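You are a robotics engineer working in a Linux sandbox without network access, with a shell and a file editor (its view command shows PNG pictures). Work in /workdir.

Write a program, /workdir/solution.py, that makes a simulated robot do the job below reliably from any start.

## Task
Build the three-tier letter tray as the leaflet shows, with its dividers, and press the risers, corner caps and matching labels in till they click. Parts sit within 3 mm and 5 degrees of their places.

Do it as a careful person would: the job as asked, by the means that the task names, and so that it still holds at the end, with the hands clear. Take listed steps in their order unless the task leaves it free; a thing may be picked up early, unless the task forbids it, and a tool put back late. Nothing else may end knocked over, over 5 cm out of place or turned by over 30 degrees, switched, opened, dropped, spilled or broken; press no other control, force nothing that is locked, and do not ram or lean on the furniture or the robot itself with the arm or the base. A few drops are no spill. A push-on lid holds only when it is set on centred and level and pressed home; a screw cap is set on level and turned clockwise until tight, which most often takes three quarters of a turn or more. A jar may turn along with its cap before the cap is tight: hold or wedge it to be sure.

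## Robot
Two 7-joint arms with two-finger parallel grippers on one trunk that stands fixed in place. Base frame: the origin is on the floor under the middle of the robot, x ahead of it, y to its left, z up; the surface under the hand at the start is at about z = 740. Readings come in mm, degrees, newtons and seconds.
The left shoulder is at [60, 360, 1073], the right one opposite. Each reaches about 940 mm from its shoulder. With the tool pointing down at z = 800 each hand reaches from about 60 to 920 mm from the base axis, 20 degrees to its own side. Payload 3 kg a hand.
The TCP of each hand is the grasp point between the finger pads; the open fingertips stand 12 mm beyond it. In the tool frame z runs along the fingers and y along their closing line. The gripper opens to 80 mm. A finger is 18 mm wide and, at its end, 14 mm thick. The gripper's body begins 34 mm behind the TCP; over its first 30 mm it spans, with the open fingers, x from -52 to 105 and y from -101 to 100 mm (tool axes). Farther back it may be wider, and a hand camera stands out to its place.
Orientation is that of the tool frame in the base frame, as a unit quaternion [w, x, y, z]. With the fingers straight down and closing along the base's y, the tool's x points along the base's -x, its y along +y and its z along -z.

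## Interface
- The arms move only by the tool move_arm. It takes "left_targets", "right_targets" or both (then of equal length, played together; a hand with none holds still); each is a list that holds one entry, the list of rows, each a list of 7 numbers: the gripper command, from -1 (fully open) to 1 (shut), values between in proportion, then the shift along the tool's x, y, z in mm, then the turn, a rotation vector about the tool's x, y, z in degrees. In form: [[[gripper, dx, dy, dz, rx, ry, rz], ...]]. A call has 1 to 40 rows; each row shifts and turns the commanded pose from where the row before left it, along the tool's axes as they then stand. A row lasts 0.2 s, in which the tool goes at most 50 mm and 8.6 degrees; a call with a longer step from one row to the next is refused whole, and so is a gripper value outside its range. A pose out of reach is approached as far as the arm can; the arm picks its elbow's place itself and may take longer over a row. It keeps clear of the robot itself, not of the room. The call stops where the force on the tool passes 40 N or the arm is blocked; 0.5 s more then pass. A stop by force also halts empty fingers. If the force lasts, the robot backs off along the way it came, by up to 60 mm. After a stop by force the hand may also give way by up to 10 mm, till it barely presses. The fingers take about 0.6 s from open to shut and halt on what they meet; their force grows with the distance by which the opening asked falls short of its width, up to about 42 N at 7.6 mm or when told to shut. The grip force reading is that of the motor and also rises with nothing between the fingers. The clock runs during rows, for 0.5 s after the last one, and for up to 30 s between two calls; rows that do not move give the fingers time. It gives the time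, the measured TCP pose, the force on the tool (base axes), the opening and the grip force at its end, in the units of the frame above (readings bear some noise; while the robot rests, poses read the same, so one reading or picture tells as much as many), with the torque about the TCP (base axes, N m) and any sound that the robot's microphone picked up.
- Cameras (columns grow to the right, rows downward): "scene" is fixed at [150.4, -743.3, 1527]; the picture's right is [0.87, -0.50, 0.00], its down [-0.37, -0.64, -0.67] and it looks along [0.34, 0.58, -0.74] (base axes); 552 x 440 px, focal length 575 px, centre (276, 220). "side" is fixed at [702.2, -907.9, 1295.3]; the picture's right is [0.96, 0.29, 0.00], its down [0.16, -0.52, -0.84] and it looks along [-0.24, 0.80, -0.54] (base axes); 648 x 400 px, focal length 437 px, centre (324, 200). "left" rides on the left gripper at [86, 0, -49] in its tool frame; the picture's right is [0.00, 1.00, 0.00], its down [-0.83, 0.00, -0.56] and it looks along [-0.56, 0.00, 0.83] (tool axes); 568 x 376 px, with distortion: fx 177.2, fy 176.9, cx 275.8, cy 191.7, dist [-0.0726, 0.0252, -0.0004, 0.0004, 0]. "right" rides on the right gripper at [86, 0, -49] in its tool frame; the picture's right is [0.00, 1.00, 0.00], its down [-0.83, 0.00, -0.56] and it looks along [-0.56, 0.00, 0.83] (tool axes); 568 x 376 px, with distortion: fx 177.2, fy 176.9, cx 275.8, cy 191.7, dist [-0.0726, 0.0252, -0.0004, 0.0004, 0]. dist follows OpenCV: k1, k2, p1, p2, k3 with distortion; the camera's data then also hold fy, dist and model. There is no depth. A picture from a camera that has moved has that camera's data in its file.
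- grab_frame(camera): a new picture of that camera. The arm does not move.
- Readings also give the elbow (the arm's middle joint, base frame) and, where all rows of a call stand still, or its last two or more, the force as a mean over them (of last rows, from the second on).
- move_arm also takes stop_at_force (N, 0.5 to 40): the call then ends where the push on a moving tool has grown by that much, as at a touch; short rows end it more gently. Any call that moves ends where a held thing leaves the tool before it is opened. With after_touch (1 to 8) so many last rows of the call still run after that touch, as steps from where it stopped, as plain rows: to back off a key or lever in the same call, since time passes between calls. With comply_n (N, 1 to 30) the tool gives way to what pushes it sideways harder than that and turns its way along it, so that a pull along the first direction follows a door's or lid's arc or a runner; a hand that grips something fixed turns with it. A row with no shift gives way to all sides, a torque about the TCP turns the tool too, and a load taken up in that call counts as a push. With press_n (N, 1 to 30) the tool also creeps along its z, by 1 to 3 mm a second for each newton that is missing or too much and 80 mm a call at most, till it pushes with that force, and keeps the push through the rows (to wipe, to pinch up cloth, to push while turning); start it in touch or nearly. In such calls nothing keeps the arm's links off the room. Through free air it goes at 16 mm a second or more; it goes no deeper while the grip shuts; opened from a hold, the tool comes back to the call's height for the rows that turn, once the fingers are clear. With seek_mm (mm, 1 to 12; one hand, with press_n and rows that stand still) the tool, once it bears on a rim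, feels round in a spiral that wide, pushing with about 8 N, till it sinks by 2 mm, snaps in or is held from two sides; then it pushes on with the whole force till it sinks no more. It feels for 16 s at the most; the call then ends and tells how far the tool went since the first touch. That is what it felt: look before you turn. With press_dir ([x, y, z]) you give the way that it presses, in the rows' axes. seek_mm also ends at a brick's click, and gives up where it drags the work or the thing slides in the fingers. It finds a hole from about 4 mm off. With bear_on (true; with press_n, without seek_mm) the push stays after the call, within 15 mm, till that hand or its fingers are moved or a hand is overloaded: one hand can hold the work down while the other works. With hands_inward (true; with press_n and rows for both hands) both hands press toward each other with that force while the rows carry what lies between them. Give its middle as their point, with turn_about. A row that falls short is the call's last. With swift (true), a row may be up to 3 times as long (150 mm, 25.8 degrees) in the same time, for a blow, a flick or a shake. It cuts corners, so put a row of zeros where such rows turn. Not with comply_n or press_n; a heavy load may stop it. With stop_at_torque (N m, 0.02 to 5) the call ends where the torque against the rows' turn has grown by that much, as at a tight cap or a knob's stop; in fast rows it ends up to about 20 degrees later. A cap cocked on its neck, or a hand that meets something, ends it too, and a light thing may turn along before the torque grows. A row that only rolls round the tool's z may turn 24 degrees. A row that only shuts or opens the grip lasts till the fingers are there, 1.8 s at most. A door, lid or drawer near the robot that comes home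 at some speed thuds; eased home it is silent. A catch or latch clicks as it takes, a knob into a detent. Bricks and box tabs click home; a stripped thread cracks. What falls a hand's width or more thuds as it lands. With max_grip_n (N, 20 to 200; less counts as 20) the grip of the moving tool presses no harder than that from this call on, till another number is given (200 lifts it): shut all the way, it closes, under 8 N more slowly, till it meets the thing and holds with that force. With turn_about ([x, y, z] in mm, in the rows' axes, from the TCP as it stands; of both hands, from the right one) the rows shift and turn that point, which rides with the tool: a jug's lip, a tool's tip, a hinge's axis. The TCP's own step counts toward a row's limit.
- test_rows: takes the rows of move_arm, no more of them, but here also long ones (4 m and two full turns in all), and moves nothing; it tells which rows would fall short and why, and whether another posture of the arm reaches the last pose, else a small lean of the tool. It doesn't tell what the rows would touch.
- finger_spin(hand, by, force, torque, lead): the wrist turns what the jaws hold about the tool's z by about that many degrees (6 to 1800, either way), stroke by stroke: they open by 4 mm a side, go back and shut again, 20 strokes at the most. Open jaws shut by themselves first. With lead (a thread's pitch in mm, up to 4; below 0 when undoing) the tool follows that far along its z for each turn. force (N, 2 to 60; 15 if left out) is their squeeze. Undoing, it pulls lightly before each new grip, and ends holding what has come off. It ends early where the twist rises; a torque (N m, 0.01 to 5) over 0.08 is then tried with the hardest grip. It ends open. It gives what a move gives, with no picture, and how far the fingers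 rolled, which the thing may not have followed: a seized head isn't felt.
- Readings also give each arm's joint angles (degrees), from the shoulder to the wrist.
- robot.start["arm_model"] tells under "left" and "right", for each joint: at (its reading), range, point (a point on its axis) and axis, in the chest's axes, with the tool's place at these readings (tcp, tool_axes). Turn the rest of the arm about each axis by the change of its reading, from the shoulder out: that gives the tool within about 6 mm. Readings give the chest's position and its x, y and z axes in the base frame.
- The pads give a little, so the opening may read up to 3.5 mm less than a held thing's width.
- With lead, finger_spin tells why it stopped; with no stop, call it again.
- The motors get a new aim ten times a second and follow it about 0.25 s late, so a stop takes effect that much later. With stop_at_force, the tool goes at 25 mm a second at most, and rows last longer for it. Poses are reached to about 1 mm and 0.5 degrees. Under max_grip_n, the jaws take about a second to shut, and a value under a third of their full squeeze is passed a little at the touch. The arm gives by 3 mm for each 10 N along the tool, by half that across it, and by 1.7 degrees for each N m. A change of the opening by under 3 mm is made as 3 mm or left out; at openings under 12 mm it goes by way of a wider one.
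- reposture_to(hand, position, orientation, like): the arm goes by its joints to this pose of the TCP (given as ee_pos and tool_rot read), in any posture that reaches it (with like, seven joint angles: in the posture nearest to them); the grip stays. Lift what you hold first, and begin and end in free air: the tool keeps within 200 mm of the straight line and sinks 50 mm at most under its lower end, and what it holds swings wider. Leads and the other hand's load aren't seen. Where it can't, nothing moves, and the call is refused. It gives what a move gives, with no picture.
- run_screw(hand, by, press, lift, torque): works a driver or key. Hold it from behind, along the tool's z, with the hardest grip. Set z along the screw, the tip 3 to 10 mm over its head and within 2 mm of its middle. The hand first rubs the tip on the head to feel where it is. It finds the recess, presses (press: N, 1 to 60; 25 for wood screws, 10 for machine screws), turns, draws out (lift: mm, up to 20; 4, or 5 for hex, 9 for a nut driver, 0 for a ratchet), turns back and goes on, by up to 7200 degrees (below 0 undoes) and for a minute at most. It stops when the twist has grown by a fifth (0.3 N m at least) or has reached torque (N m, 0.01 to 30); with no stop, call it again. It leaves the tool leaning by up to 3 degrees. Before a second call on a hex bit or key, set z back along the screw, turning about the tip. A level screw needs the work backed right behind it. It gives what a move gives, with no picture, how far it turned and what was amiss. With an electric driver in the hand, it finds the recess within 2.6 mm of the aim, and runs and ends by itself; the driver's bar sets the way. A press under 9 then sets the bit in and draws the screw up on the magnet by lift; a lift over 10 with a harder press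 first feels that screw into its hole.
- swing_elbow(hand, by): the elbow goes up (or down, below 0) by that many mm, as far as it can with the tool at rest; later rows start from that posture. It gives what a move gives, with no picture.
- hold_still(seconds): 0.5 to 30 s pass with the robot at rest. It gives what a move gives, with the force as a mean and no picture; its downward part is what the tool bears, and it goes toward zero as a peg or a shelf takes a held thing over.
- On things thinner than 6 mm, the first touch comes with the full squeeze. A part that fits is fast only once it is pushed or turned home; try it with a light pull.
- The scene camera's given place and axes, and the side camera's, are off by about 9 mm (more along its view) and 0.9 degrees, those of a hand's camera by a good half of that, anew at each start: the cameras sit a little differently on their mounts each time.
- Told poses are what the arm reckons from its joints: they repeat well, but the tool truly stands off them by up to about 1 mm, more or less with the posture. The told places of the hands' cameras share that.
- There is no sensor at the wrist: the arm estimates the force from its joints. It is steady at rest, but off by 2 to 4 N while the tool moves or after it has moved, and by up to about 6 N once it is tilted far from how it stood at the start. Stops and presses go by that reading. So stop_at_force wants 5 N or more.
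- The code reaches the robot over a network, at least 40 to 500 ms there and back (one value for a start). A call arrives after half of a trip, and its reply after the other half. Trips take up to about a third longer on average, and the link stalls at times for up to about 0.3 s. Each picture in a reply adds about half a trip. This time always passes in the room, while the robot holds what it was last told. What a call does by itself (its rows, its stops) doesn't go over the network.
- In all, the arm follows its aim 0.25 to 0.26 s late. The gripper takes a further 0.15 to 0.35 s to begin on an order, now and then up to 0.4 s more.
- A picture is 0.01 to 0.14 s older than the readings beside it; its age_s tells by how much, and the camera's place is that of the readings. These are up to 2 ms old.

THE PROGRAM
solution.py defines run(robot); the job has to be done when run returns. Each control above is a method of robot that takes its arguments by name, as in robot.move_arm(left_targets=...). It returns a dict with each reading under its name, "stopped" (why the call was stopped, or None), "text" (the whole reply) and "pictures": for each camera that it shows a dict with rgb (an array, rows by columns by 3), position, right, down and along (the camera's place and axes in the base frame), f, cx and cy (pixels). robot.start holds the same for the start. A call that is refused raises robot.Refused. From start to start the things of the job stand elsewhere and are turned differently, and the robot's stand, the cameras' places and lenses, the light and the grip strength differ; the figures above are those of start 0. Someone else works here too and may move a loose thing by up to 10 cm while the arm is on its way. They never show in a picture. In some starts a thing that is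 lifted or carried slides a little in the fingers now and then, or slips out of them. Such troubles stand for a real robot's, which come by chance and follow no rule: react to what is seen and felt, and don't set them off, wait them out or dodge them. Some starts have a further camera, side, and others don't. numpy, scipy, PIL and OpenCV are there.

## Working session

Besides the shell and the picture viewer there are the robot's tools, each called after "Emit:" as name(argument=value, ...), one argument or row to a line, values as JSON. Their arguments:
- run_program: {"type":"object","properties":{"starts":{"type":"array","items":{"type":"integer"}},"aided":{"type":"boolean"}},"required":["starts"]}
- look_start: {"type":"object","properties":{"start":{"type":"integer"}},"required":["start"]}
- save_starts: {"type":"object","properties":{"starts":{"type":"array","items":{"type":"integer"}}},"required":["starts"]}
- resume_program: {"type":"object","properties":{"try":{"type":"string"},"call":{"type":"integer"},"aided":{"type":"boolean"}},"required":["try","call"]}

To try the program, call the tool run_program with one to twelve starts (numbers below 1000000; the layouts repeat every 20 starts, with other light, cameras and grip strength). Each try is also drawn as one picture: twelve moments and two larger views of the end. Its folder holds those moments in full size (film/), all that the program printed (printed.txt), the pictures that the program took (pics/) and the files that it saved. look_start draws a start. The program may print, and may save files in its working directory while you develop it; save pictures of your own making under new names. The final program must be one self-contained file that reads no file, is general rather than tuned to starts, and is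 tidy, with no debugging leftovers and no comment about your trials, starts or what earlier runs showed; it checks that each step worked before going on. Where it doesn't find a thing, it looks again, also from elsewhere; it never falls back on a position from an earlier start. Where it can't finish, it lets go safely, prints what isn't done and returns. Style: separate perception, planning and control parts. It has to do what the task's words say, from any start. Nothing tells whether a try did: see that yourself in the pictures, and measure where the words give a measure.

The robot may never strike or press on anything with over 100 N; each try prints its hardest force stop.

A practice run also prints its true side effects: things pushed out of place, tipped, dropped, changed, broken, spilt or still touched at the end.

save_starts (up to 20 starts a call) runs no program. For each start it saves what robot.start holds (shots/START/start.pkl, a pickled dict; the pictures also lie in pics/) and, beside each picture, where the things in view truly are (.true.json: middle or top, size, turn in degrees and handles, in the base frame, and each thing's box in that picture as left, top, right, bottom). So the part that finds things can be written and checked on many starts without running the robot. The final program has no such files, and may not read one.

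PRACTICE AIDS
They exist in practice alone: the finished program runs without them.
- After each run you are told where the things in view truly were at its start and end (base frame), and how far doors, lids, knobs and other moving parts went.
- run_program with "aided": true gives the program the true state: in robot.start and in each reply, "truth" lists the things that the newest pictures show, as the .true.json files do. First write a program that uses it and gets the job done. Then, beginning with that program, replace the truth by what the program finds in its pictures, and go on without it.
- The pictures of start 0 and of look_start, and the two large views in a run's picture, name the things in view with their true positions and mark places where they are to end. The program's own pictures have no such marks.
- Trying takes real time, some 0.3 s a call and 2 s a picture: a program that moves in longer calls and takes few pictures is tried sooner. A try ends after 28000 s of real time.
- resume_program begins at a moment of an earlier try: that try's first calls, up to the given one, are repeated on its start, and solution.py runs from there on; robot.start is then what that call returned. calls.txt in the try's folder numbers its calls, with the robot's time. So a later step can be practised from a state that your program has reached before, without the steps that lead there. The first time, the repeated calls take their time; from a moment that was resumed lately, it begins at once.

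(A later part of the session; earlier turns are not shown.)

```bash
cd /workdir && cat src/50_control.py src/55_lookout.py
```

```text
# ========================================================================= control

GIVE = 0.3                  # mm that the arm gives for each newton


class Arm:
    """One arm with its gripper and camera. Every move is reckoned from where the tool was last measured."""

    def __init__(self, body, side, start):
        self.body, self.side = body, side
        self.read(start)
        self.asked_opening = self.opening
        self.mount = NOMINAL_MOUNT
        self.hold = None
        self.level = None           # how the tool is turned when what it holds would rest on a table
        self.clicked = False

    @property
    def pose(self):
        """What the hand holds has the arm for its parent."""
        return self.tool

    def read(self, reply):
        w, x, y, z = reply[self.side + "_tool_rot"]
        self.tool = pose(reply[self.side + "_ee_pos"])
        self.tool[:3, :3] = Rotation.from_quat([x, y, z, w]).as_matrix()
        self.force = np.array(reply[self.side + "_force"])
        self.opening = reply[self.side + "_opening"]

    def _rows(self, poses):
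        command = float(np.clip(1 - self.asked_opening / 40, -1, 1))
        return [[command, *map(float, untwist(inv(a) @ b))] for a, b in zip([self.tool] + poses, poses)]

    def _play(self, poses, **options):
        """Send the poses as rows; give whether a force cut them short."""
        rows = self._rows(poses)
        for first in range(0, len(rows), 40):
            reply = self.body.call("move_arm", **{self.side + "_targets": [rows[first:first + 40]]}, **options)
            self.clicked |= any(sound in (reply.get("heard") or "") for sound in ("snap", "click"))
            if "left the tool" in (reply["stopped"] or ""):
                raise Trouble("the part slipped out of the fingers")
            if "out of reach" in reply["text"]:
                raise OutOfReach(f"the {self.side} arm fell short")
            if reply["stopped"]:
                return True
        return False

    def can_follow(self, stops):
        rows = self._rows(between(self.side, [self.tool, *stops], 200.0, 40.0))
        return "fall short" not in self.body.call("test_rows", **{self.side + "_targets": [rows[:40]]})["text"]

    def move(self, *stops, step=45.0, **options):
        """Go through free air."""
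        poses = between(self.side, [self.tool, *stops], step)
        if self._play(poses + poses[-1:], **options):
            self.body.bumps += not options
            raise Trouble(f"the {self.side} hand met something")

    def reposture(self, goal, like):
        x, y, z, w = Rotation.from_matrix(goal[:3, :3]).as_quat()
        self.body.call("reposture_to", hand=self.side, position=goal[:3, 3].tolist(), orientation=[w, x, y, z], like=like)

    def settle_at(self, goal, tolerance):
        """Come to a pose in small steps, each of which makes up for what the last one fell short."""
        self.move(short_of(goal, 4), step=5.0, stop_at_force=10)
        unloaded = self.force
        for distance in (2.5, 1.5, 0.7, 0, 0.7, 0, 0.7, 0):
            self.move(short_of(goal, distance))
            if (self.force - unloaded) @ way_out(goal) > 8:
                return self.ease_off()
            if distance < 1 and norm(difference(goal, self.tool)[:2]) < tolerance:
                break

    def touch(self, depth):
        """Creep down by at most depth; give whether something stopped the tool."""
        return self._play(between(self.side, [self.tool, raised(self.tool, -depth)], 1.0), stop_at_force=5.0)

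    def press(self, force):
        """Push straight down and ease off again."""
        self._play([self.tool] * 10, press_n=force, press_dir=(-self.tool[2, :3]).tolist())
        self.ease_off()

    def ease_off(self, more=0.0):
        self._play([raised(self.tool, 0.9 * GIVE * max(self.force[2], 0) + more)] * 2)

    def grip(self, opening):
        self.asked_opening = opening
        self._play([self.tool])

    def look(self):
        picture = self.body.call("grab_frame", camera=self.side)["pictures"][self.side]
        return View(picture, self.tool[:3, 3], self.opening, self.mount)


class Body:
    """Both arms, moved so that they keep clear of the scene and of each other."""

    def __init__(self, robot, scene):
        self.robot, self.scene = robot, scene
        self.arms = {side: Arm(self, side, robot.start) for side in SIDES}
        self.bumps = 0              # how often a hand has met something where there should have been free air

    def call(self, control, **arguments):
        try:
            reply = getattr(self.robot, control)(**arguments)
        except self.robot.Refused as refusal:
            raise Trouble(f"{control} was refused: {refusal}") from refusal
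        for arm in self.arms.values():
            if arm.side + "_ee_pos" in reply:
                arm.read(reply)
        return reply

    def load(self, arm):
        return next((thing for thing in self.scene.things if thing.parent is arm), None)

    def check_loads(self):
        """Note it if a hand has lost what it held. Till that is found, the hands keep higher than where it was."""
        for arm in self.arms.values():
            part = self.load(arm)
            if part and arm.opening < 0.4 * min(arm.hold.width, 7):
                part.attach(None)
                part.sure = False

    def obstacles(self, arm):
        return Obstacles([(thing.shape, thing.pose) for thing in self.scene.things if thing.root.parent is not arm])

    def travel(self, arm, goal):
        load = self.load(arm)
        arm.move(*self.obstacles(arm).route(arm.side, arm.tool, goal, max(arm.opening, arm.asked_opening),
                                            load and (load.shape, load.local)))

    def stand_aside(self, arm):
        """Leave the middle of the table. An empty hand goes back to its easiest posture; a load stays over the table."""
        side = SIDES[arm.side]
        if self.load(arm):
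            with contextlib.suppress(OutOfReach):
                self.travel(arm, shifted(arm.tool, (480, 400 * side, 1000) - arm.tool[:3, 3]))
            return
        rest = tool_pose((390, 610 * side, 1050), 35 * side)
        if norm(difference(rest, arm.tool)) > 10:
            clear = backed_off(arm.tool, 120 * (norm(lean(arm.tool)) > 30))
            with contextlib.suppress(OutOfReach):
                arm.move(clear, at_height(clear, max(1000, clear[2, 3])), rest)
            arm.reposture(rest, [-35, -20, 0, 143, 0, 57, 0])

    def free(self, side):
        """Get the other arm out of the way of this one."""
        self.stand_aside(self.arms[OPPOSITE[side]])
        return self.arms[side]

    def can_do(self, part, plan):
        """Whether the arms, standing aside, can follow a plan."""
        def over(tool):
            return at_height(tool, max(tool[2, 3] + 60, 950))

        arm, grasp, goal = self.arms[plan.side], part.pose @ plan.hold.tool, plan.goal @ plan.hold.tool
        if not arm.can_follow([at_height(grasp, arm.tool[2, 3]), grasp, over(grasp), over(goal), goal]):
            return False
        if plan.second is None:
            return True
        taking = plan.goal @ plan.second.tool
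        return self.arms[OPPOSITE[plan.side]].can_follow([backed_off(taking, 150), taking])


# ====================================================================== looking about

# Where a camera looks from: x, y (to the arm's own side), z, the tool's yaw (likewise) and the opening.
TOUR = [(470, 450, 1060, 0, 80), (430, 230, 1060, 0, 30), (490, 90, 1050, -90, 80),
        (540, 190, 990, 0, 50), (350, 190, 990, 0, 80)]
SECOND_TOUR = [(380, 400, 1000, -30, 80), (560, 370, 1000, 20, 50), (450, 290, 970, -90, 80),
               (560, 60, 1010, -20, 80), (370, 30, 1010, -40, 30)]

FAINT = 0.75                # a part that shows this clearly will do if no better one is found


class Lookout:
    """Takes the hands' cameras where they are needed and keeps the scene up to date."""

    def __init__(self, body):
        self.body, self.scene = body, body.scene

    def view_from(self, arm, tool):
        self.body.travel(arm, self.body.obstacles(arm).clear_height(arm.side, tool, 80))
        arm.move(arm.tool)
        return arm.look()

    def free_arms(self):
        return [arm for arm in self.body.arms.values() if not self.body.load(arm)]

    def tour(self, stops):
        """Views of the whole table, by side."""
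        views = {}
        for arm in self.free_arms():
            self.body.free(arm.side)
            side, views[arm.side] = SIDES[arm.side], []
            for x, y, z, yaw, arm.asked_opening in stops:
                views[arm.side].append(self.view_from(arm, viewpoint((x, y * side, z), yaw * side)))
        return views

    def overlook(self, point):
        """Three views of the table round a point."""
        arm = self.body.free(min(self.free_arms(), key=lambda a: norm(shoulder(a.side) - point)).side)
        arm.asked_opening, side = 80, SIDES[arm.side]
        return [self.view_from(arm, viewpoint((np.clip(point[0] + dx, 350, 560),
                                               side * np.clip(side * point[1] + dy, -150, 480), z), yaw * side))
                for dx, dy, z, yaw in ((-50, -40, 1060, 0), (20, 60, 1040, -80), (50, -20, 1020, -20))]

    def survey(self):
        """Calibrate the cameras and find everything."""
        for arm in self.body.arms.values():
            self.body.stand_aside(arm)
        views = {side: [] for side in SIDES}
        for stops in (TOUR, SECOND_TOUR):
            for side, new in self.tour(stops).items():
                if not views[side]:
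                    self.body.arms[side].mount = find_mount(new)
                views[side] += new
            self.take_stock(views)
            if not self.scene.missing():
                break
        for name in self.scene.missing():
            if INVENTORY[name][0] not in SMALL:
                raise Lost(f"the {name} is not to be found")
        self.scene.bare = bare_spots(self.scene, views["left"] + views["right"])

    def take_stock(self, views):
        """Find everything afresh: the large things roughly, by them how the cameras sit, and then all of it exactly."""
        scene, everywhere = self.scene, views["left"] + views["right"]
        for _ in range(2):
            scene.things.clear()
            find_trays(scene, everywhere)
            find_racks(scene, everywhere)
            for side, arm in self.body.arms.items():
                arm.mount = calibrate_on(scene, views[side])
        find_table_edge(scene, everywhere)
        find_rack_contents(scene, everywhere)
        if len(scene.all("rack")) == 2:
            find_leaflet(scene, everywhere)
        if all(INVENTORY[name][0] in SMALL for name in scene.missing()):
            find_caps(scene, everywhere)
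            for cap in scene.strays():
                with contextlib.suppress(Trouble):
                    if self.inspect(cap) < 1:
                        scene.things.remove(cap)

    def widening_views(self, point):
        """Views of the place round a point, then of the whole table, then of the whole table from elsewhere."""
        yield self.overlook(point)
        for stops in (TOUR, SECOND_TOUR):
            yield sum(self.tour(stops).values(), [])

    def relocate(self, thing):
        """Find a tray or a rack again that is no longer where it was."""
        find = find_loose_tray if thing.shape in TRAYS and thing not in self.scene.stack() else find_moved
        thing.sure = any(find(self.scene, thing, views) for views in self.widening_views(thing.middle))
        if not thing.sure:
            raise Lost(f"the {thing.name} is not to be found")

    def inspect(self, part):
        """Look at a small part from close by and note how it rests. Give how clearly it shows: from 1 on it is sure."""
        def reachable(side, tool):
            return self.body.arms[side].can_follow([at_height(tool, max(tool[2, 3], 980)), tool])

        views, clearness, part.sure = [], 0, False
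        for side, tool in close_viewpoints(self.scene, part, reachable):
            arm = self.body.free(side)
            arm.asked_opening = 80
            views.append(self.view_from(arm, tool))
        if views and part.parent is not None:
            refit(self.scene, part.parent, views)
            clearness = all(stands_at(self.scene, part.shape, part.pose, [view]) for view in views)
        elif views:
            merit, where = (fit_cap if part.shape is CAP else fit_fallen)(self.scene, part, views)
            clearness = merit / (0.6 if part.shape is CAP else 0.45)
            if clearness > FAINT:
                part.pose = where
        part.sure = clearness >= 1
        return clearness

    def look_for(self, name, last, steps):
        """Find a small part, last seen near a point, and add it to the scene. It may also have dropped into a seat."""
        scene, shape, tried = self.scene, INVENTORY[name][0], []
        for width, views in enumerate(self.widening_views(last)):
            self.check_stands(views)
            seats = [(rack, seat) for rack in scene.all("rack") for kind, seat in empty_seats(scene, rack) if kind is shape]
            seats += [(scene[s.tray], raised(s.seat, 1)) for s in steps if (s.name, s.tray) == (name, steps[0].tray)]
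            places = likely_places(scene, Thing(name, shape, pose(last)), views)[:4]
            spots = np.array([last] + [apply(where, shape.middle) for where in places])[:, :2]
            seats = [(stand, seat) for stand, seat in seats
                     if (width == 2 or norm((stand.pose @ seat)[:2, 3] - spots).min() < 30)
                     and stands_at(scene, shape, stand.pose @ seat, views, 0.3)]
            for stand, where in seats + [(None, where) for where in places]:
                part = Thing(name, shape, where, stand)
                if all(norm(part.middle - other.middle) > 20 for _, other in tried if other.parent is stand):
                    with contextlib.suppress(OutOfReach):
                        tried.append((self.inspect(part), part))
                    if part.sure:
                        return scene.things.append(part)
        clearness, part = best_of(tried + [(0, None)])
        if clearness > FAINT:
            part.sure = True
            scene.things.append(part)

    def check_stands(self, views):
        """Bring the poses of the trays and racks that these views show up to date."""
        for thing in self.scene.all("tray") + self.scene.all("rack"):
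            if not any(t.parent is thing for t in self.scene.all("tray")):
                near = best_views(views, thing.shape, thing.pose, 2)
                if near and near[0].sees(apply(thing.pose, thing.shape.wires[::9])).mean() > 0.7:
                    if not refit(self.scene, thing, near):
                        find_moved(self.scene, thing, near)

    def catch_up(self, steps):
        """Look again for whatever is not sure to be where it was, large things first, and for what the next step lacks."""
        for thing in sorted(self.scene.things, key=lambda thing: thing.shape in SMALL):
            if not thing.sure and thing.shape in SMALL:
                self.scene.things.remove(thing)
                self.look_for(thing.name, thing.middle, steps)
            elif not thing.sure:
                self.relocate(thing)
        if not self.scene.spare(steps[0].name):
            self.look_for(steps[0].name, np.array([*TABLE_MIDDLE, TABLE_Z]), steps)
        if not self.scene.spare(steps[0].name):
            raise Lost(f"the {steps[0].name} is not to be found")

    def confirm(self, arm, part):
        """Look at a part from just over its hold; give whether it is there, and bring its pose up to date."""
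        view = arm.look()
        if part.shape is CAP and part.parent is None:
            merit, where = fit_cap(self.scene, part, [view])
            part.sure = merit > 0.7
            if part.sure:
                part.pose = where
        elif part.shape in TRAYS and tilt_of(part.pose) > 3:
            merit, where = fit_freely(self.scene, part, [view], part.pose, COARSE)
            part.sure = merit > 0.3
            if part.sure:
                part.pose = where
        elif part.parent is None or part.shape in TRAYS:
            part.sure = refit(self.scene, part, [view])
        elif refit(self.scene, part.parent, [view]):
            part.sure = stands_at(self.scene, part.shape, part.pose, [view], 0.3)
        else:
            part.parent.sure = False
            return False
        return part.sure
```

```bash
cd /workdir && cat src/40_planning.py
```

```text
# ======================================================================== planning

SIDES = {"left": 1, "right": -1}
OPPOSITE = {"left": "right", "right": "left"}
WRIST_RANGE, STEEPEST = 150.0, 100.0
ROOMY = 15.0                # a gap beyond this is as good as any

# The leaflet's steps, part by part: which part goes into which tray, and where.
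Step = collections.namedtuple("Step", "name tray seat")


def tier(colour, corner_part):
    """The label goes in after the back corners, whose parts leave room to take it, and before the front ones."""
    corners = [Step(corner_part, colour + " tray", pose((*corner, TRAY_HEIGHT))) for corner in CORNERS]
    return corners[2:] + [Step(colour + " label", colour + " tray", pose((0, POCKET_Y, POCKET_FLOOR)))] + corners[:2]


ON_RISERS = pose((0, 0, TRAY_HEIGHT + RISER_BODY))
STEPS = [*tier("teal", "riser"), Step("orange tray", "teal tray", ON_RISERS),
         *tier("orange", "riser"), Step("cream tray", "orange tray", ON_RISERS),
         *tier("cream", "cap"), *(Step("divider", "cream tray", pose((0, y, SLOT_FLOOR))) for y in SLOT_YS)]


def shoulder(side):
    return np.array([60.0, 360.0 * SIDES[side], 1073.0])


def wrist_of(tool):
    return tool[:3, 3] - 210 * tool[:3, 2]


def wrist_middle(side, tool):
    """The heading that a tool in this place has when the wrist is in the middle of its range."""
    x, y, _ = wrist_of(tool) - shoulder(side)
    return np.degrees(np.arctan2(y, x)) - 45.0 * SIDES[side]


def wrist_turn(side, tool):
    return wrap(heading(tool) - wrist_middle(side, tool))


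def strain(side, tool):
    """How awkward a pose is for an arm: 0 if easy, infinite if out of its range."""
    reach = norm((wrist_of(tool) - shoulder(side))[:2])
    turn = abs(wrist_turn(side, tool))
    across = -tool[1, 3] * SIDES[side]
    if turn > WRIST_RANGE or not 260 < reach < 780 or across > 300:
        return np.inf
    return max(0, turn - 100) / 40 + max(0, reach - 520) / 100 + max(0, 330 - reach) / 50 + max(0, across - 100) / 50


def work_strain(side, tool):
    """The same for a pose in which a part is taken up or pushed home, which goes best with the tool upright."""
    tilt = norm(lean(tool))
    return strain(side, tool) + tilt / 10 if tilt < STEEPEST else np.inf


def between(side, stops, step, turn=8.0):
    """Poses that follow on from the first stop through the others, with the wrist going the way that it can."""
    spans = [np.r_[t[:3, 3], wrist_middle(side, t) + wrist_turn(side, t), lean(t)] for t in stops]
    poses = []
    for a, b in zip(spans, spans[1:]):
        count = np.ceil(max(norm(b[:3] - a[:3]) / step, (abs(b[3] - a[3]) + norm(b[4:] - a[4:])) / turn, 1e-6))
        poses += [nudged(tool_pose(c[:3], c[3]), [0, 0, 0, *c[4:]]) for c in np.linspace(a, b, int(count) + 1)[1:]]
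    return poses


def backed_off(tool, distance):
    return tool @ pose((0, 0, -distance))


def way_out(tool):
    """The way by which open fingers come off a part: straight up or, if they do not close level, out along their pads."""
    way = UP - tool[2, 1] * tool[:3, 1] - abs(tool[2, 1]) * tool[:3, 2]
    return way / norm(way)


def short_of(tool, distance):
    return shifted(tool, distance * way_out(tool))


def viewpoint(eye, yaw=0.0, pitch=20.0):
    """The tool's pose that puts its camera at eye."""
    tool = tool_pose((0, 0, 0), yaw, pitch)
    return shifted(tool, eye - (tool @ NOMINAL_MOUNT)[:3, 3])


class Obstacles:
    """All that a hand must keep clear of."""

    def __init__(self, placed_shapes):
        points = np.vstack([apply(where, shape.skin) for shape, where in placed_shapes] + [[0, 0, 0]])
        self.points = np.asfortranarray(points[np.argsort(points[:, 2])])
        self.known = {}

    def gap(self, shape, where, beside=False):
        """How far a shape is from the obstacles; with beside, only from those that reach up to it."""
        hull = apply(where, shape.hull)
        low, high, bottom = hull.min(0) - ROOMY - 3, hull.max(0) + ROOMY + 3, hull[:, 2].min()
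        level = self.points[slice(*np.searchsorted(self.points[:, 2], (bottom - 0.7 if beside else low[2], high[2])))]
        x, y, _ = level.T
        local = apply(inv(where), level[(x > low[0]) & (x < high[0]) & (y > low[1]) & (y < high[1])])
        near = ((local > shape.low - ROOMY - 3) & (local < shape.high + ROOMY + 3)).all(1)
        above_table = ROOMY if beside and bottom > TABLE_Z + 0.7 else bottom - TABLE_Z
        return min(shape.distance(local[near]), above_table)

    def hand_gap(self, side, tool, opening):
        """The least gap of the fingers, the hand and the wrist, up to ROOMY."""
        toward = apply(inv(tool), shoulder(side))
        wrist = tool @ pose(yaw=np.degrees(np.arctan2(toward[1], toward[0])))
        gap = ROOMY
        for shape, where, margin in ((HAND, tool, 2), (fingers(round(opening)), tool, 0), (WRIST, wrist, 2)):
            if gap > 0:
                gap = min(gap, self.gap(shape, where, beside=not margin) - margin)
        return gap

    def cost(self, side, tool, opening):
        """What speaks against bringing a hand down to this pose; infinite if it cannot be done."""
        key = (side, round(opening), *np.round(tool[:3].ravel(), 1))
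            cost, gap = work_strain(side, tool), ROOMY
            for distance, height in ((0, 0), (15, 0), (40, 0), (60, 20), (60, 80)):
                if np.isfinite(cost) and gap > 1:
                    gap = min(gap, self.hand_gap(side, raised(short_of(tool, distance), height), opening))
            self.known[key] = cost + tightness(gap)

    def clear_height(self, side, tool, opening):
        """This pose, raised if need be till the hand has room."""
        while self.hand_gap(side, tool, opening) < ROOMY - 3:
            tool = raised(tool, 15)
        return tool

    def route(self, side, start, end, opening, load=None):
        """Stops that lead up from start, across as low as is safe, and down to end. load is (shape, in the tool)."""
        def clear(tool):
            carried = load is None or self.gap(load[0], tool @ load[1]) >= ROOMY - 3
            return carried and self.hand_gap(side, tool, opening) >= ROOMY - 5

        halfway = between(side, [start, end], 20.0)
        halfway = halfway[len(halfway) // 2]
        detour = shifted(halfway, (min(start[0, 3], end[0, 3], 400.0) - halfway[0, 3], 0, 0))
        for z in max(start[2, 3], end[2, 3], TABLE_Z + 75) + np.arange(0, 300, 15):
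            for corners in ([start, end], [start, detour, end]):
                stops = [at_height(corner, z) for corner in corners]
                if all(clear(tool) for tool in between(side, stops, 20.0)[::-1] + stops[:1]):
                    return stops + [end]
        raise Trouble(f"there is no free way for the {side} arm")


def tightness(gap):
    return max(20 / gap - 20 / ROOMY, 0) if gap > 1 else np.inf


# A hold is the tool's pose in a part's own frame, the width that the jaws read there give or take slack, and their
# opening before and after. Only a hold from the top leaves the part free to go into its seat.
Hold = collections.namedtuple("Hold", "tool width slack opening cost from_top")
ALL_ROUND, ALONG, ACROSS, LEANS = range(0, 360, 15), (0, 180), (90, 270), (0, -12, 12, -24, 24)
ON_HEAD, ON_SIDE, ASKEW = [pitched(180)], [pitched(-90)], [pitched(-CAP_RESTS[1])]
ON_FACE, ON_END = ([pose(yaw=turn) @ pitched(-90) for turn in turns] for turns in (ACROSS, ALONG))


def holds(width, tips, yaws, pitches=(0,), spots=((0, 0),), rests=None, cost=0.0):
    """Holds over some spots, with the fingertips down to the height tips, on a part that stands or rests like this."""
    found = []
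    for rest, spot, yaw, pitch in itertools.product(rests or [SELF], spots, yaws, pitches):
        depth = FINGER_TIP * np.cos(np.radians(pitch)) + PAD_X * abs(np.sin(np.radians(pitch)))
        opening = width + (12 if width < 25 else 8)
        tool = rest @ tool_pose((*spot, tips + depth), yaw, pitch)
        found.append(Hold(tool, width, 2.5 if rests else 1.5, opening, cost, not rests))
    return found


def rough_holds(part):
    """Ways to pinch a stray from above however it lies, good only for moving it. The jaws turn it as they shut."""
    found = []
    for yaw in ALL_ROUND:
        frame = pose((*part.middle[:2], 0), yaw)
        x, y, z = apply(inv(frame) @ part.pose, part.shape.wires).T
        for along in max(np.ptp(x) / 2 - PAD_X, 4) * np.array([0, -1, 1]):
            near = np.abs(x - along) < PAD_X + 3
            width, across = np.ptp(y[near]), (y[near].min() + y[near].max()) / 2
            deepest = max(z[near].min() + 1, z.max() - 36)
            for tips in {deepest, max(deepest, z[near].max() - 9)} if width < 68 else ():
                found += holds(width, tips, [0], LEANS + (36, 46), [(along, across)], [inv(part.pose) @ frame],
                               cost=4 + width / 8 + abs(along) / 30 + (tips - deepest) / 5)
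    return [hold._replace(slack=hold.width - 1.5) for hold in found]


TRAY_HOLDS = [hold for x, side in itertools.product((-WALL_X, WALL_X), (-1, 1))
              for hold in holds(2.8, 6, [90 * side], spots=[(x, -12 * side)])
              + holds(2.8, 10, [90 * side], (-40, -20, 20, 40), [(x, 5)], cost=2)]
HOLDS = {
    TRAY: TRAY_HOLDS,
    RIBBED_TRAY: TRAY_HOLDS,
    RISER: (holds(13.1, 14, ALL_ROUND, LEANS) + holds(13.1, -12, ALL_ROUND, rests=ON_HEAD, cost=1)
            + holds(13.1, -5, ALONG, LEANS, [(4, 0)], ON_SIDE)
            + holds(13.1, -5, ALONG, LEANS, [(23, 0), (36, 0)], ON_SIDE, cost=1)
            + holds(60.0, -5, ACROSS, (0,), [(23, -4), (23, 0), (23, 4)], ON_SIDE, cost=3)),
    CAP: (holds(16.7, 2.5, ALL_ROUND, LEANS + (-36, 36))
          + holds(6.3, -7, ALONG, (0,), [(-11, 0)], ON_SIDE, cost=1)
          + holds(6.3, 0.5, ALL_ROUND, rests=ON_HEAD, cost=1)
          + holds(16.7, -9, ALL_ROUND, LEANS, rests=ON_HEAD)
          + holds(16.7, -6, ALONG, LEANS, [(5, 0)], ON_SIDE) + holds(18.0, -6, ACROSS, LEANS, [(2, 0)], ON_SIDE, cost=2)
          + holds(16.7, -5, ALONG, LEANS, [(5, 0)], ASKEW) + holds(18.0, -5, ACROSS, LEANS, [(4, 0)], ASKEW, cost=3)),
    LABEL: (holds(4.1, 13, ALONG, LEANS) + holds(4.1, 13, ALONG, LEANS, [(-10, 0), (10, 0)], cost=2)
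            + holds(47.0, 13, ACROSS, cost=8) + holds(47.0, 17, ACROSS, cost=9)
            + holds(47.0, -1.5, ALONG, (0,), [(2, 0), (6, 0), (14, 0)], ON_FACE)
            + holds(27.0, -1.5, ACROSS, (0,), [(14, 0)], ON_FACE)
            + holds(4.1, -9, ALONG, rests=ON_HEAD) + holds(4.1, 14, ALONG, (0,), [(10, 0)], ON_END)),
    DIVIDER: (holds(2.3, 24, ALONG, LEANS) + holds(2.3, 24, ALONG, (0,), [(-25, 0), (25, 0)], cost=2)
              + holds(37.0, -0.5, ACROSS, (0,), [(19, -58), (19, 0), (19, 58)], ON_FACE)),
}
SYMMETRY = {RISER: ALL_ROUND, CAP: ALL_ROUND, LABEL: ALONG, DIVIDER: ALONG, TRAY: (0,), RIBBED_TRAY: (0,)}


def all_holds(part):
    return HOLDS[part.shape] + (rough_holds(part) if part.parent is None and part.shape in SMALL else [])


# An arm takes a part by a hold and brings it to the pose goal. There the other hand may take it over by a second hold.
Plan = collections.namedtuple("Plan", "cost side hold goal second")


def best_seating(obstacles, side, shape, hold, seat):
    """The best way for a hand to bring what it holds into a seat: its cost, and the part's pose there."""
    best = (np.inf, None)
    for turn in SYMMETRY[shape]:
        where = seat @ pose(yaw=turn)
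        if work_strain(side, where @ hold.tool) < best[0]:
            cost = obstacles.cost(side, where @ hold.tool, hold.opening)
            best = min(best, (cost, where), key=lambda entry: entry[0])
    return best


def ranked_plans(scene, part, usable, go_on):
    """Plans that begin by taking a part up, cheapest first. go_on gives the further cost, the goal and the second hold."""
    obstacles = Obstacles(scene.apart_from(part))
    where, ready = part.pose, []
    options = [(hold.cost + work_strain(side, where @ hold.tool), side, hold) for hold in usable for side in SIDES]
    for least, side, hold in sorted((o for o in options if np.isfinite(o[0])), key=lambda option: option[0]):
        while ready and ready[0].cost <= least:
            yield ready.pop(0)
        cost = hold.cost + obstacles.cost(side, where @ hold.tool, hold.opening)
        if np.isfinite(cost):
            more, goal, second = go_on(obstacles, side, hold)
            if np.isfinite(more):
                ready = sorted(ready + [Plan(cost + more, side, hold, goal, second)], key=lambda plan: plan.cost)
    yield from ready


def fresh_first(plans, tries):
    """The plans that have not been tried, in their order, and then the others, least tried first."""
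    tried = []
    for plan in plans:
        if tries(plan):
            tried.append(plan)
        else:
            yield plan
    yield from sorted(tried, key=tries)


def direct_plans(scene, part, seat):
    """Plans in which one hand brings a part to its seat."""
    return ranked_plans(scene, part, [hold for hold in HOLDS[part.shape] if hold.from_top],
                        lambda obstacles, side, hold: (*best_seating(obstacles, side, part.shape, hold, seat), None))


def meeting_pose(side, giver, taker, place):
    """The pose of a part at which two hands on it, each from its own side, lean alike."""
    half = np.arccos(np.clip(giver[:3, 2] @ taker[:3, 2], -1, 1)) / 2
    inward, down = np.array([0, -SIDES[side] * np.sin(half), 0]), -UP * np.cos(half)
    turn, _ = Rotation.align_vectors([down + inward, down - inward, (-1, 0, 1)],
                                     [giver[:3, 2], taker[:3, 2], giver[:3, 0]], [1, 1, 0.001])
    return twist([*place, *turn.as_rotvec(degrees=True)])


def finger_gap(first, second):
    """The least gap between the fingers of two hands that pass a part from one hold to another."""
    offset = inv(first.tool) @ second.tool
    pairs = [(fingers(round(a)), fingers(round(b))) for a, b in (
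        (first.width, second.opening), (first.width, second.width), (first.opening, second.width))]
    return min(min(a.distance(apply(offset, b.wires)), b.distance(apply(inv(offset), a.wires))) for a, b in pairs)


def handover_plans(scene, part, seat):
    """Plans for a part that lies on its side or head: one hand turns it up, the other takes it from the top."""
    top = max(apply(thing.pose, thing.shape.high)[2] for thing in scene.things if thing.shape is not LEAFLET)
    places = [(460, 0, max(top + 100, 920) + rise) for rise in (0, 50)]
    seconds = [hold for hold in HOLDS[part.shape] if hold.from_top and norm(lean(hold.tool)) < 1
               and round(heading(hold.tool)) % 90 == 0]
    seconds += [hold._replace(tool=raised(hold.tool, 6), cost=hold.cost + 1) for hold in seconds if part.shape is not CAP]

    def go_on(obstacles, side, hold):
        best, other = (np.inf, None, None), OPPOSITE[side]
        for place, second in itertools.product(places, seconds):
            goal = meeting_pose(side, hold.tool, second.tool, place)
            giver, taker = goal @ hold.tool, goal @ second.tool
            cost = second.cost + strain(side, giver) + strain(other, taker)
            if cost < best[0]:
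                cost += tightness(finger_gap(hold, second)) / 4
            if cost < best[0]:
                cost += tightness(min(Obstacles([(HAND, giver)]).hand_gap(other, taker, second.opening),
                                      obstacles.hand_gap(side, giver, 80), obstacles.hand_gap(other, taker, 80)))
            if cost < best[0]:
                cost += best_seating(obstacles, other, part.shape, second, seat)[0]
                best = min(best, (cost, goal, second), key=lambda entry: entry[0])
        return best

    passable = [hold for hold in HOLDS[part.shape] if not hold.from_top and norm(lean(part.pose @ hold.tool)) < 55]
    return ranked_plans(scene, part, [hold for hold in passable if any(finger_gap(hold, s) > 1 for s in seconds)], go_on)


def seating_plans(scene, part, seat):
    return itertools.chain(direct_plans(scene, part, seat), handover_plans(scene, part, seat))


def resting_places(scene, part, turned):
    """Poses in which a part, tilted like this, could rest on the bare table away from the stack, nearest first."""
    obstacles = Obstacles(scene.apart_from(part))
    room = 35 + norm(part.shape.high - part.shape.low) / 2 * (part.shape in SMALL)
    stack, taken = scene["teal tray"].middle[:2], [part.middle[:2]]
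    for spot in sorted(scene.bare, key=lambda spot: norm(spot - part.middle[:2])):
        if (abs(spot - stack)[1] > 250 and norm(spot - taken).min() > 40 and scene.floor_under(spot) == TABLE_Z
                and norm(obstacles.points[:, :2] - spot).min() > room):
            taken.append(spot)
            for turn in (0, 90, -90, 180):
                goal = resting(part.shape, pose(yaw=turn) @ turned, spot, TABLE_Z)
                if obstacles.gap(part.shape, raised(goal, 2), beside=True) > ROOMY - 3:
                    yield goal


def best_setting_down(obstacles, side, hold, goals):
    """The first of some goals at which a hand can set a part down with ease, or else the best: its cost, and that goal."""
    best = (np.inf, None)
    for goal in goals:
        tool = raised(goal @ hold.tool, 2)
        if work_strain(side, tool) < best[0]:
            best = min(best, (obstacles.cost(side, tool, hold.opening), goal), key=lambda entry: entry[0])
        if best[0] < 0.3 + norm(lean(tool)) / 10:
            break
    return best


def foreseen(scene, part, steps):
    """The scene as it will be when a part is wanted, that part in it, and its seat. Strays are wanted first."""
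    future = scene.copy()
    twin = future.things[scene.things.index(part)]
    wanted = [index for index, step in enumerate(steps) if step.name == part.name][0 if part.parent is None else -1]
    for step in steps[:wanted]:
        for other in [thing for thing in future.spare(step.name) if thing is not twin][:1]:
            other.attach(future[step.tray], step.seat)
            other.fitted = True
    return future, twin, future[steps[wanted].tray].pose @ steps[wanted].seat


def shifting_plans(scene, part, steps, urgent):
    """Plans that only move a part: to where it can be brought to its seat from when it is wanted, or if urgent anywhere."""
    future, twin, seat = foreseen(scene, part, steps)

    def handy(goal):
        twin.attach(None, goal)
        return any(seating_plans(future, twin, seat))

    places = list(itertools.islice(resting_places(scene, part, part.pose), 28))
    goals = list(itertools.islice(filter(handy, places), 8)) or (places[:8] if urgent else [])
    return ranked_plans(scene, part, all_holds(part) if goals else [],
                        lambda obstacles, side, hold: (*best_setting_down(obstacles, side, hold, goals), None))


def sliding_way(scene, shift):
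    """The stops by which the stack can slide by a shift between the racks, or None."""
    base, along = scene["teal tray"], scene["rack"].pose[:3, 0]
    around = Obstacles(scene.apart_from(*scene.family(base)))

    def clear(step):
        where = shifted(base.pose, step)
        feet = apply(where, [(1.1 * x, 1.1 * y, 0) for x, y in CORNERS])
        return not step.any() or all(map(scene.over_table, feet)) and around.gap(base.shape, where) > min(start - 0.5, 1.9)

    start = around.gap(base.shape, base.pose)
    for corner in (shift / 2, shift - along * (shift @ along), along * (shift @ along)):
        legs = [np.linspace(a, b, 2 + int(norm(b - a) / 8)) for a, b in ((shift, corner), (corner, 0 * shift))]
        if all(map(clear, np.vstack(legs))):
            return [corner, shift]
    return None


def freeing_shifts(scene, part):
    """Shifts of the stack that give a hand more room to take a part, best first."""
    stack, without, found = scene.family(scene["teal tray"]), scene.copy(), []
    twin = without.things[scene.things.index(part)]
    without.things = [copied for copied, thing in zip(without.things, scene.things) if thing not in stack]
    plans = list(ranked_plans(without, twin, all_holds(part), lambda *_: (0, None, None)))
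    for along, across in itertools.product(range(-120, 121, 24), range(-56, 57, 8)):
        shift, best = scene["rack"].pose[:3, :2] @ (along, across), np.inf
        if sliding_way(scene, shift):
            obstacles = Obstacles([(thing.shape, shifted(thing.pose, shift)) for thing in stack])
            for plan in itertools.takewhile(lambda plan: plan.cost < best, plans):
                best = min(best, plan.cost + obstacles.cost(plan.side, part.pose @ plan.hold.tool, plan.hold.opening))
            found.append((best + norm(shift) / 20, shift))
    unmoved = min(cost for cost, shift in found if not shift.any())
    return [shift for cost, shift in sorted(found, key=lambda entry: entry[0]) if cost < unmoved]


def sliding_plans(scene, shift):
    """Plans that slide the stack by its top tray."""
    top = scene.stack()[-1]
    goal = shifted(top.pose, shift)
    around = Obstacles(scene.apart_from(*scene.family(scene["teal tray"])))
    return ranked_plans(scene, top, HOLDS[top.shape],
                        lambda _, side, hold: (around.cost(side, goal @ hold.tool, hold.opening), goal, None))


def taking_order(scene, steps):
    """The parts that would do for the next step: strays, those beside the next label, those that the stack will hem in."""
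    def effort(*situation):
        return next((plan.cost for plan in direct_plans(*situation)), 100)

    def rank(part):
        return (effort(scene, part, seat) * 1.3 - effort(*foreseen(scene, part, steps))
                + norm(part.middle - seat[:3, 3]) / 300 - 20 * any(norm(part.middle - at) < 65 for at in labels))

    seat, parts = scene[steps[0].tray].pose @ steps[0].seat, scene.spare(steps[0].name)
    labels = [label.middle for step in steps[1:3] for label in scene.spare(step.name) if label.shape is LABEL]
    return [part for part in parts if part.parent is None] + sorted((p for p in parts if p.parent is not None), key=rank)


def close_viewpoints(scene, part, reachable):
    """Two poses, as (side, tool), from which one arm's camera sees a part from close by and from different sides."""
    obstacles = Obstacles(scene.apart_from())
    size = norm(part.shape.high - part.shape.low)
    points = apply(part.pose, part.shape.wires[::1 + len(part.shape.wires) // 12])
    slopes = (60, 45, 30) if part.shape is CAP else (30, 45)         # from above, a cap's head hides its pin
    options = []
    for yaw, rise, slope in itertools.product(range(0, 360, 30), (0, 25, 55, 95, 150, 220), slopes):
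        eye = part.middle + pose(yaw=yaw)[:3, :3] @ (-np.tan(np.radians(slope)), 0, 1) * (65 + size / 2 + rise)
        hidden = np.any([shape.hides(apply(inv(where), eye), apply(inv(where), points), 1)
                         for shape, where in scene.apart_from(part, part.parent)], axis=0).mean()
        tool, cost = viewpoint(eye, yaw, 0), norm(eye - part.middle) / 40 + 10 * hidden + abs(slope - slopes[0]) / 7
        options += [(cost + strain(side, tool), side, tool) for side in SIDES]
    chosen = []
    for cost, side, tool in sorted(options, key=lambda option: option[0]):
        differs = all(side == s and 55 < abs(wrap(heading(tool) - heading(t))) < 155 for s, t in chosen)
        if len(chosen) < 2 and differs and np.isfinite(cost):
            if obstacles.cost(side, tool, 80) - strain(side, tool) < 1 and reachable(side, tool):
                chosen.append((side, tool))
    return chosen
```

```bash
cd /workdir && cat src/60_job.py; cat t79.py
```

```text
# ============================================================================= job

ATTEMPTS, MOST_BUMPS = 12, 4
# How far each part goes down from first touching its seat, and how hard it is pressed till it clicks.
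SINKS = {RISER: RISER_PIN, CAP: CAP_PIN, LABEL: POCKET_TOP - POCKET_FLOOR, DIVIDER: TRAY_HEIGHT - SLOT_FLOOR,
         TRAY: RISER_TOP - RISER_BODY, RIBBED_TRAY: RISER_TOP - RISER_BODY}
PRESSES = {RISER: (21, 25, 29), CAP: (12, 18, 24), LABEL: (18, 23, 28)}
# Where to try next, along the tool's x and y, when a part lands beside its hole.
PECKS = [(0, 0), (0, 0), (0.7, 0), (-0.7, 0), (0, 0.6), (0, -0.6), (1.4, 0), (-1.4, 0),
         (0.7, 0.8), (-0.7, -0.8), (0.7, -0.8), (-0.7, 0.8), (2.3, 0), (-2.3, 0)]


class Job:
    def __init__(self, robot):
        self.scene = Scene()
        self.body = Body(robot, self.scene)
        self.lookout = Lookout(self.body)
        self.steps = list(STEPS)
        self.visits = []            # (side, tool) wherever a hand has set out to take or leave something for this step

    # ------------------------------------------------------------ taking and letting go

    def tries(self, side, tool):
        return sum(side == other and norm(difference(tool, there)) < 10 for other, there in self.visits)

    def choose(self, part, plans):
        """The first of the plans that the arms can follow; those that have failed before come last."""
        def tries(plan):
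            return self.tries(plan.side, part.pose @ plan.hold.tool)

        for arm in self.body.arms.values():
            self.body.stand_aside(arm)
        return next((plan for plan in fresh_first(itertools.islice(plans, 15), tries) if self.body.can_do(part, plan)), None)

    def close_on(self, arm, part, hold):
        """Shut the jaws on a part, which they centre and square between them."""
        arm.grip(0)
        if abs(arm.opening - hold.width) > hold.slack:
            arm.grip(hold.opening)
            part.sure = False
            raise Trouble(f"the fingers missed the {part.name}")
        off = untwist(inv(arm.tool) @ part.pose @ hold.tool)
        part.attach(arm, twist(off * (1, 0, 1, 0, 1, 0)) @ inv(hold.tool))
        arm.hold, arm.level = hold, hold.tool if hold.from_top else arm.tool

    def steady(self, arm, cap):
        """Stop a cap that spins on the spot by pinching it for a moment."""
        head = apply(cap.pose, (0, 0, 5))
        pinch = tool_pose((*head[:2], self.scene.floor_under(head) + 3 + FINGER_TIP), heading(arm.tool))
        if np.isfinite(Obstacles(self.scene.apart_from(cap)).cost(arm.side, pinch, 34)):
            arm.asked_opening, cap.sure = 34, False
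            arm.move(raised(pinch, 25))
            arm.settle_at(pinch, 1.0)
            for opening in (0, 22, 34):
                arm.grip(opening)
            arm.move(raised(pinch, 25), step=8.0)

    def reach_for(self, part, plan):
        """Bring the open fingers round a part as planned; give that arm."""
        arm, planned = self.body.arms[plan.side], part.pose @ plan.hold.tool
        arm.asked_opening = plan.hold.opening
        self.visits.append((arm.side, planned))
        self.body.travel(arm, short_of(planned, 60 if part.shape in TRAYS else 25))
        if not self.lookout.confirm(arm, part):
            raise Trouble(f"the {part.name} is not where it was")
        moved = difference(part.pose @ plan.hold.tool, planned)
        if part.shape is CAP and norm(moved[3:]) > 15:
            self.steady(arm, part)
        if norm(moved[:3]) > 10 or norm(moved[3:]) > 15:
            raise Trouble(f"the {part.name} has moved")
        arm.settle_at(part.pose @ plan.hold.tool, 0.5)
        return arm

    def pick(self, part, plan):
        arm = self.reach_for(part, plan)
        if part.shape in (LABEL, DIVIDER) and not plan.hold.from_top and arm.touch(4):
            arm.ease_off(0.2)
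        self.close_on(arm, part, plan.hold)
        arm.move(raised(arm.tool, 12), step=4.0)
        return arm

    def hand_over(self, giver, part, plan):
        """Turn a part up and pass it to the other hand; give that arm."""
        taker = self.body.arms[OPPOSITE[giver.side]]
        self.body.travel(giver, plan.goal @ inv(part.local))
        view = giver.look()
        if not refit_held(self.scene, part, view):
            raise Trouble(f"the {part.name} is awry in the fingers")
        if part.shape is RISER and seems_upside_down(self.scene, part, view):
            part.pose = end_for_end(RISER, part.pose)
            raise Trouble("the riser is the wrong way up")
        taker.asked_opening = plan.second.opening
        grasp = part.pose @ plan.second.tool
        self.body.travel(taker, backed_off(grasp, 150))
        taker.move(backed_off(grasp, 20), step=20.0)
        view = taker.look()
        fit, where = fit_in_hand(part, part.pose, view, [(fingers(round(giver.opening)), giver.tool)], (1, 1, 1, 1, 1, 1))
        if fit.score > 0.5:
            part.pose = at_likely_distance(part, where, view)
        grasp = part.pose @ plan.second.tool
        taker.move(backed_off(grasp, 2), step=4.0, stop_at_force=10)
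        for distance in (1, 0):
            taker.move(backed_off(grasp, distance))
        self.close_on(taker, part, plan.second)
        giver.grip(plan.hold.opening)
        giver.move(backed_off(giver.tool, 30), step=5.0)
        self.body.stand_aside(giver)
        return taker

    def let_go(self, arm):
        arm.grip(arm.hold.opening)
        arm.move(short_of(arm.tool, 30), step=8.0)

    def set_down(self, arm, part, goal):
        self.visits.append((arm.side, goal @ inv(part.local)))
        self.body.travel(arm, raised(goal @ inv(part.local), 15))
        if arm.touch(25):
            arm.ease_off()
        part.attach(None)
        part.sure, part.handled = False, True
        self.let_go(arm)
        if part.shape in SMALL:
            self.lookout.inspect(part)

    # ------------------------------------------------------------ seating

    def look_at_seat(self, arm, part, tray, seat, height):
        """Hold a part over its seat and see where both are."""
        for _ in range(3):
            tool = raised(tray.pose @ seat, height) @ inv(part.local)
            if part.shape in TRAYS:                 # aside, or it would hide the risers
                tool = tool @ pose((0, 55 * np.sign(part.local[1, 3]), 0))
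            elif part.shape is DIVIDER:             # aside, or its end would merge with the wall
                tool = shifted(tool, 16 * pose(yaw=heading(tool))[:3, 0])
            elif part.shape is LABEL:               # aside, or its edges would merge with the pocket's
                tool = shifted(tool, -10 * tray.pose[:3, 1])
            self.body.travel(arm, tool)
            view, before = arm.look(), part.local
            by_ends = part.shape is LABEL and arm.hold.width > LABEL_SIZE[2]      # then it tips without showing how far
            if not refit_held(self.scene, part, view) or by_ends and mismatch(LABEL, before, part.local) > 1.3:
                raise Trouble(f"the {part.name} is awry in the fingers")
            if refit(self.scene, tray, [view], reach=5):
                return
            self.lookout.relocate(tray)
            self.body.free(arm.side)
        raise Trouble(f"the {tray.name} does not show under the {part.name}")

    def insert(self, arm, part, tray, seat):
        """Bring the held part into a seat of a tray and press it home."""
        held = arm.hold._replace(tool=inv(part.local))
        _, where = best_seating(self.body.obstacles(arm), arm.side, part.shape, held, tray.pose @ seat)
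        if where is None:
            raise Trouble(f"there is no way to seat the {part.name}")
        seat, sink = inv(tray.pose) @ where, SINKS[part.shape]

        def tool_at(height):
            return raised(tray.pose @ seat, height) @ inv(part.local)

        for count, peck in enumerate(PECKS):
            self.look_at_seat(arm, part, tray, seat, sink + (15 if count else 32))
            arm.move(tool_at(sink + 14))
            aside = pose(yaw=heading(arm.tool))[:3, :2] @ peck * (3 if part.shape in TRAYS else 1)
            arm.settle_at(shifted(tool_at(sink + 1), aside), 0.25)
            if self.push_home(arm, part, tray.pose @ seat, 12 if count < 6 else 17):
                break
            arm.move(raised(arm.tool, (tool_at(sink + 12) - arm.tool)[2, 3]), step=5.0)
        else:
            raise Trouble(f"the {part.name} does not find its seat")
        part.attach(tray, seat)
        part.fitted = True
        self.let_go(arm)
        view = arm.look()
        refit(self.scene, tray, [view])
        if not (sits_level(self.scene, part, view) if part.shape in TRAYS
                else part.shape in PRESSES or stands_at(self.scene, part.shape, part.pose, [view], 0.33)):
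            part.attach(None)
            part.fitted = part.sure = False
            raise Trouble(f"the {part.name} does not sit in its place")

    def push_home(self, arm, part, seat, force):
        """Lower a part that is just over its seat; give whether it went home. Only a part that has sunk is pressed hard."""
        def height():
            return (part.pose - seat)[2, 3]

        arm.clicked, sink = False, SINKS[part.shape]
        if not arm.touch(sink + 7):
            raise Trouble(f"the {part.name} met nothing where its seat should be")
        if part.shape not in PRESSES:
            for _ in range(4):
                before = height()
                arm.press(8)
                if height() < 3 or height() > before - 1.5:
                    break
            return height() < 6
        if height() > 3 and not arm.clicked:
            arm.press(force)
        for force in PRESSES[part.shape]:
            if -2.5 < height() < 3.5 and not arm.clicked:
                arm.press(force)
        if height() < 2 and not arm.clicked and part.shape is RISER:
            if refit_held(self.scene, part, arm.look()) and height() < 2:
                part.pose = end_for_end(RISER, part.pose)
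                raise Trouble("the riser goes in without a click, as only its long pin does")
            return False
        error = height() - (sink - 1.0)
        if height() > 3.5 and abs(error) > 0.7 and not arm.clicked:
            # It rests on the rim, which tells how far from the camera it really is.
            sight = part.pose[:3, 3] - (arm.tool @ arm.mount)[:3, 3]
            part.pose = shifted(part.pose, -np.clip(error, -4, 4) * sight / min(sight[2], -50))
        return arm.clicked

    # ------------------------------------------------------------ the steps

    def shift(self, part, urgent):
        """Move a part to where there is more room; give whether it could be taken at all."""
        plan = self.choose(part, shifting_plans(self.scene, part, self.steps, urgent))
        if plan:
            self.set_down(self.pick(part, plan), part, plan.goal)
            self.lookout.catch_up(self.steps)
        return plan is not None

    def slide_stack(self, shifts):
        """Slide the stack by its top tray, by the first of these shifts that can be made; give whether one could."""
        base, top = self.scene.stack()[0], self.scene.stack()[-1]
        for shift in shifts:
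            way = sliding_way(self.scene, shift)
            plan = way and self.choose(top, sliding_plans(self.scene, shift))
            if plan:
                break
        else:
            return False
        arm = self.reach_for(top, plan)
        arm.grip(0)
        arm.hold, start, top.sure = plan.hold, arm.tool, False
        try:
            arm.move(*(shifted(start, stop) for stop in way), step=4.0, stop_at_force=15)
        finally:
            base.pose = shifted(base.pose, (arm.tool - start)[:3, 3] * (1, 1, 0))
            self.let_go(arm)
        top.sure = refit(self.scene, top, [arm.look()])
        self.lookout.catch_up(self.steps)
        return True

    def dislodge(self, part, urgent):
        """Move a part to where there is more room. If the stack hems it in, that is slid aside meanwhile."""
        base = self.scene["teal tray"]
        home = base.middle
        if not self.shift(part, urgent) and urgent and self.slide_stack(freeing_shifts(self.scene, part)[:4]):
            self.shift(part, urgent)
            self.slide_stack([share * (home - base.middle) for share in (1, 0.8, 0.5)])

    def make_room(self):
        """Move the parts that cannot be taken to their seats from where they are, now or when the stack has grown."""
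        for part in list(self.scene.things):
            wanted = not part.fitted and any(step.name == part.name for step in self.steps)
            if wanted and part.shape in SMALL and (part.shape is not RISER or part.parent is None):
                if not any(seating_plans(*foreseen(self.scene, part, self.steps))):
                    self.dislodge(part, urgent=part.parent is None)

    def fetch(self, seat):
        """Take up a part for the next step; give the arm that holds it ready, and the part."""
        parts = taking_order(self.scene, self.steps)
        for part in parts:
            plan = self.choose(part, seating_plans(self.scene, part, seat))
            if plan:
                arm = self.pick(part, plan)
                return (self.hand_over(arm, part, plan) if plan.second else arm), part
        self.dislodge(parts[0], urgent=True)
        raise Trouble(f"no {parts[0].name} could be taken from where it was")

    def clear_hands(self):
        """Bring both hands out of the way, and set down what they still hold."""
        self.body.check_loads()
        for arm in self.lookout.free_arms():
            self.body.stand_aside(arm)
        for arm in self.body.arms.values():
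            part = self.body.load(arm)
            if part:
                turned, hold = arm.level @ part.local, arm.hold._replace(tool=inv(part.local))
                places = itertools.islice(resting_places(self.scene, part, turned), 80)
                _, goal = best_setting_down(self.body.obstacles(arm), arm.side, hold,
                                            (place for place in places if not self.tries(arm.side, place @ hold.tool)))
                if goal is None:
                    self.body.stand_aside(arm)
                    goal = resting(part.shape, part.pose, part.middle[:2], self.scene.floor_under(part.middle))
                self.set_down(arm, part, goal)
                self.body.stand_aside(arm)

    def do(self, step):
        tray, self.visits = self.scene[step.tray], []
        for _ in range(ATTEMPTS):
            try:
                self.clear_hands()
                self.lookout.catch_up(self.steps)
                self.make_room()
                arm, part = self.fetch(tray.pose @ step.seat)
                return self.insert(arm, part, tray, step.seat)
            except Trouble as trouble:
                print(f"{step.name}: {trouble}")
                if self.body.bumps > MOST_BUMPS:
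                    break
        raise Lost(f"the {step.name} could not be fitted")

    def build(self):
        self.lookout.survey()
        while self.steps:
            self.do(self.steps[0])
            self.steps.pop(0)


def run(robot):
    job = Job(robot)
    try:
        job.build()
    except (Trouble, Lost) as trouble:
        print(f"Not finished, because {trouble}. Left to fit:", ", ".join(step.name for step in job.steps))
    for _ in range(4):
        with contextlib.suppress(Trouble, Lost):
            job.clear_hands()
# offline survey on all stored runs -> t79.pkl ; python t79.py [dirs...]
from dbg import *
import sys,glob,time,multiprocessing as mp, types, lib
def survey_views(d):
    R=[load(f) for f in sorted(glob.glob(d+'/v*.pkl'))[:10]]
    if len(R)<10 or any('survey' not in r.get('by',['survey']) for r in R) or R[0]['call']>12: return None,None
    views={s:[] for s in SIDES}
    for r in R: r['mount']=NOMINAL_MOUNT; views[r['side']].append(V(r))
    truth={}
    for r in R:
        for t in r['truth'] or []: truth[(t['name'],tuple(t['centre']))]=t
    return views,list(truth.values())
def survey(d):
    views,truth=survey_views(d)
    if not views: return None
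    sc=Scene(); body=types.SimpleNamespace(scene=sc,arms={s:types.SimpleNamespace(mount=None) for s in SIDES}); lo=Lookout(body); lo.inspect=lambda cap:1
    for s in SIDES: body.arms[s].mount=find_mount(views[s])
    lo.take_stock(views); return sc,views,truth
def check(d):
    t0=time.time(); r=survey(d)
    if not r: return None
    sc,views,truth=r; bad=[]; errs=[]
    for t in truth:
        n=t['name'].replace('letter ','').replace('aluminium ','').replace('corner ','').replace(' tab','').replace('tray divider','divider')
        if n not in INVENTORY: continue
        e=min([norm(x.middle[:2]-t['centre'][:2]) for x in sc.all(n)]+[999]); errs.append(e*(n!='cap'))
        if e>(9 if n=='cap' else 2.5): bad.append((n,round(e,1)))
    line=f"{d[5:]} {time.time()-t0:.0f}s err {max(errs+[0]):.1f} missing {sc.missing()} bad {bad[:4]}"
    return d,line,bool(sc.missing() or bad),[(t.name,t.pose,sc.things.index(t.parent) if t.parent else None,t.row) for t in sc.things],{s:[(v.tool,v.mount) for v in views[s]] for s in SIDES}
if __name__=='__main__':
    ds=['runs/'+a.replace('/','_start') for a in sys.argv[1:]] or sorted(glob.glob('runs/02[1-9]_*')+glob.glob('runs/0[3-9]*'))
    R=[r for r in mp.Pool(2).map(check,ds,1) if r]
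    if len(sys.argv)<2: pickle.dump(R,open('t79.pkl','wb'))
    for r in R:
        if r[2] or len(sys.argv)>1: print(r[1])
    print(len(R),'surveys',sum(r[2] for r in R),'bad')
```

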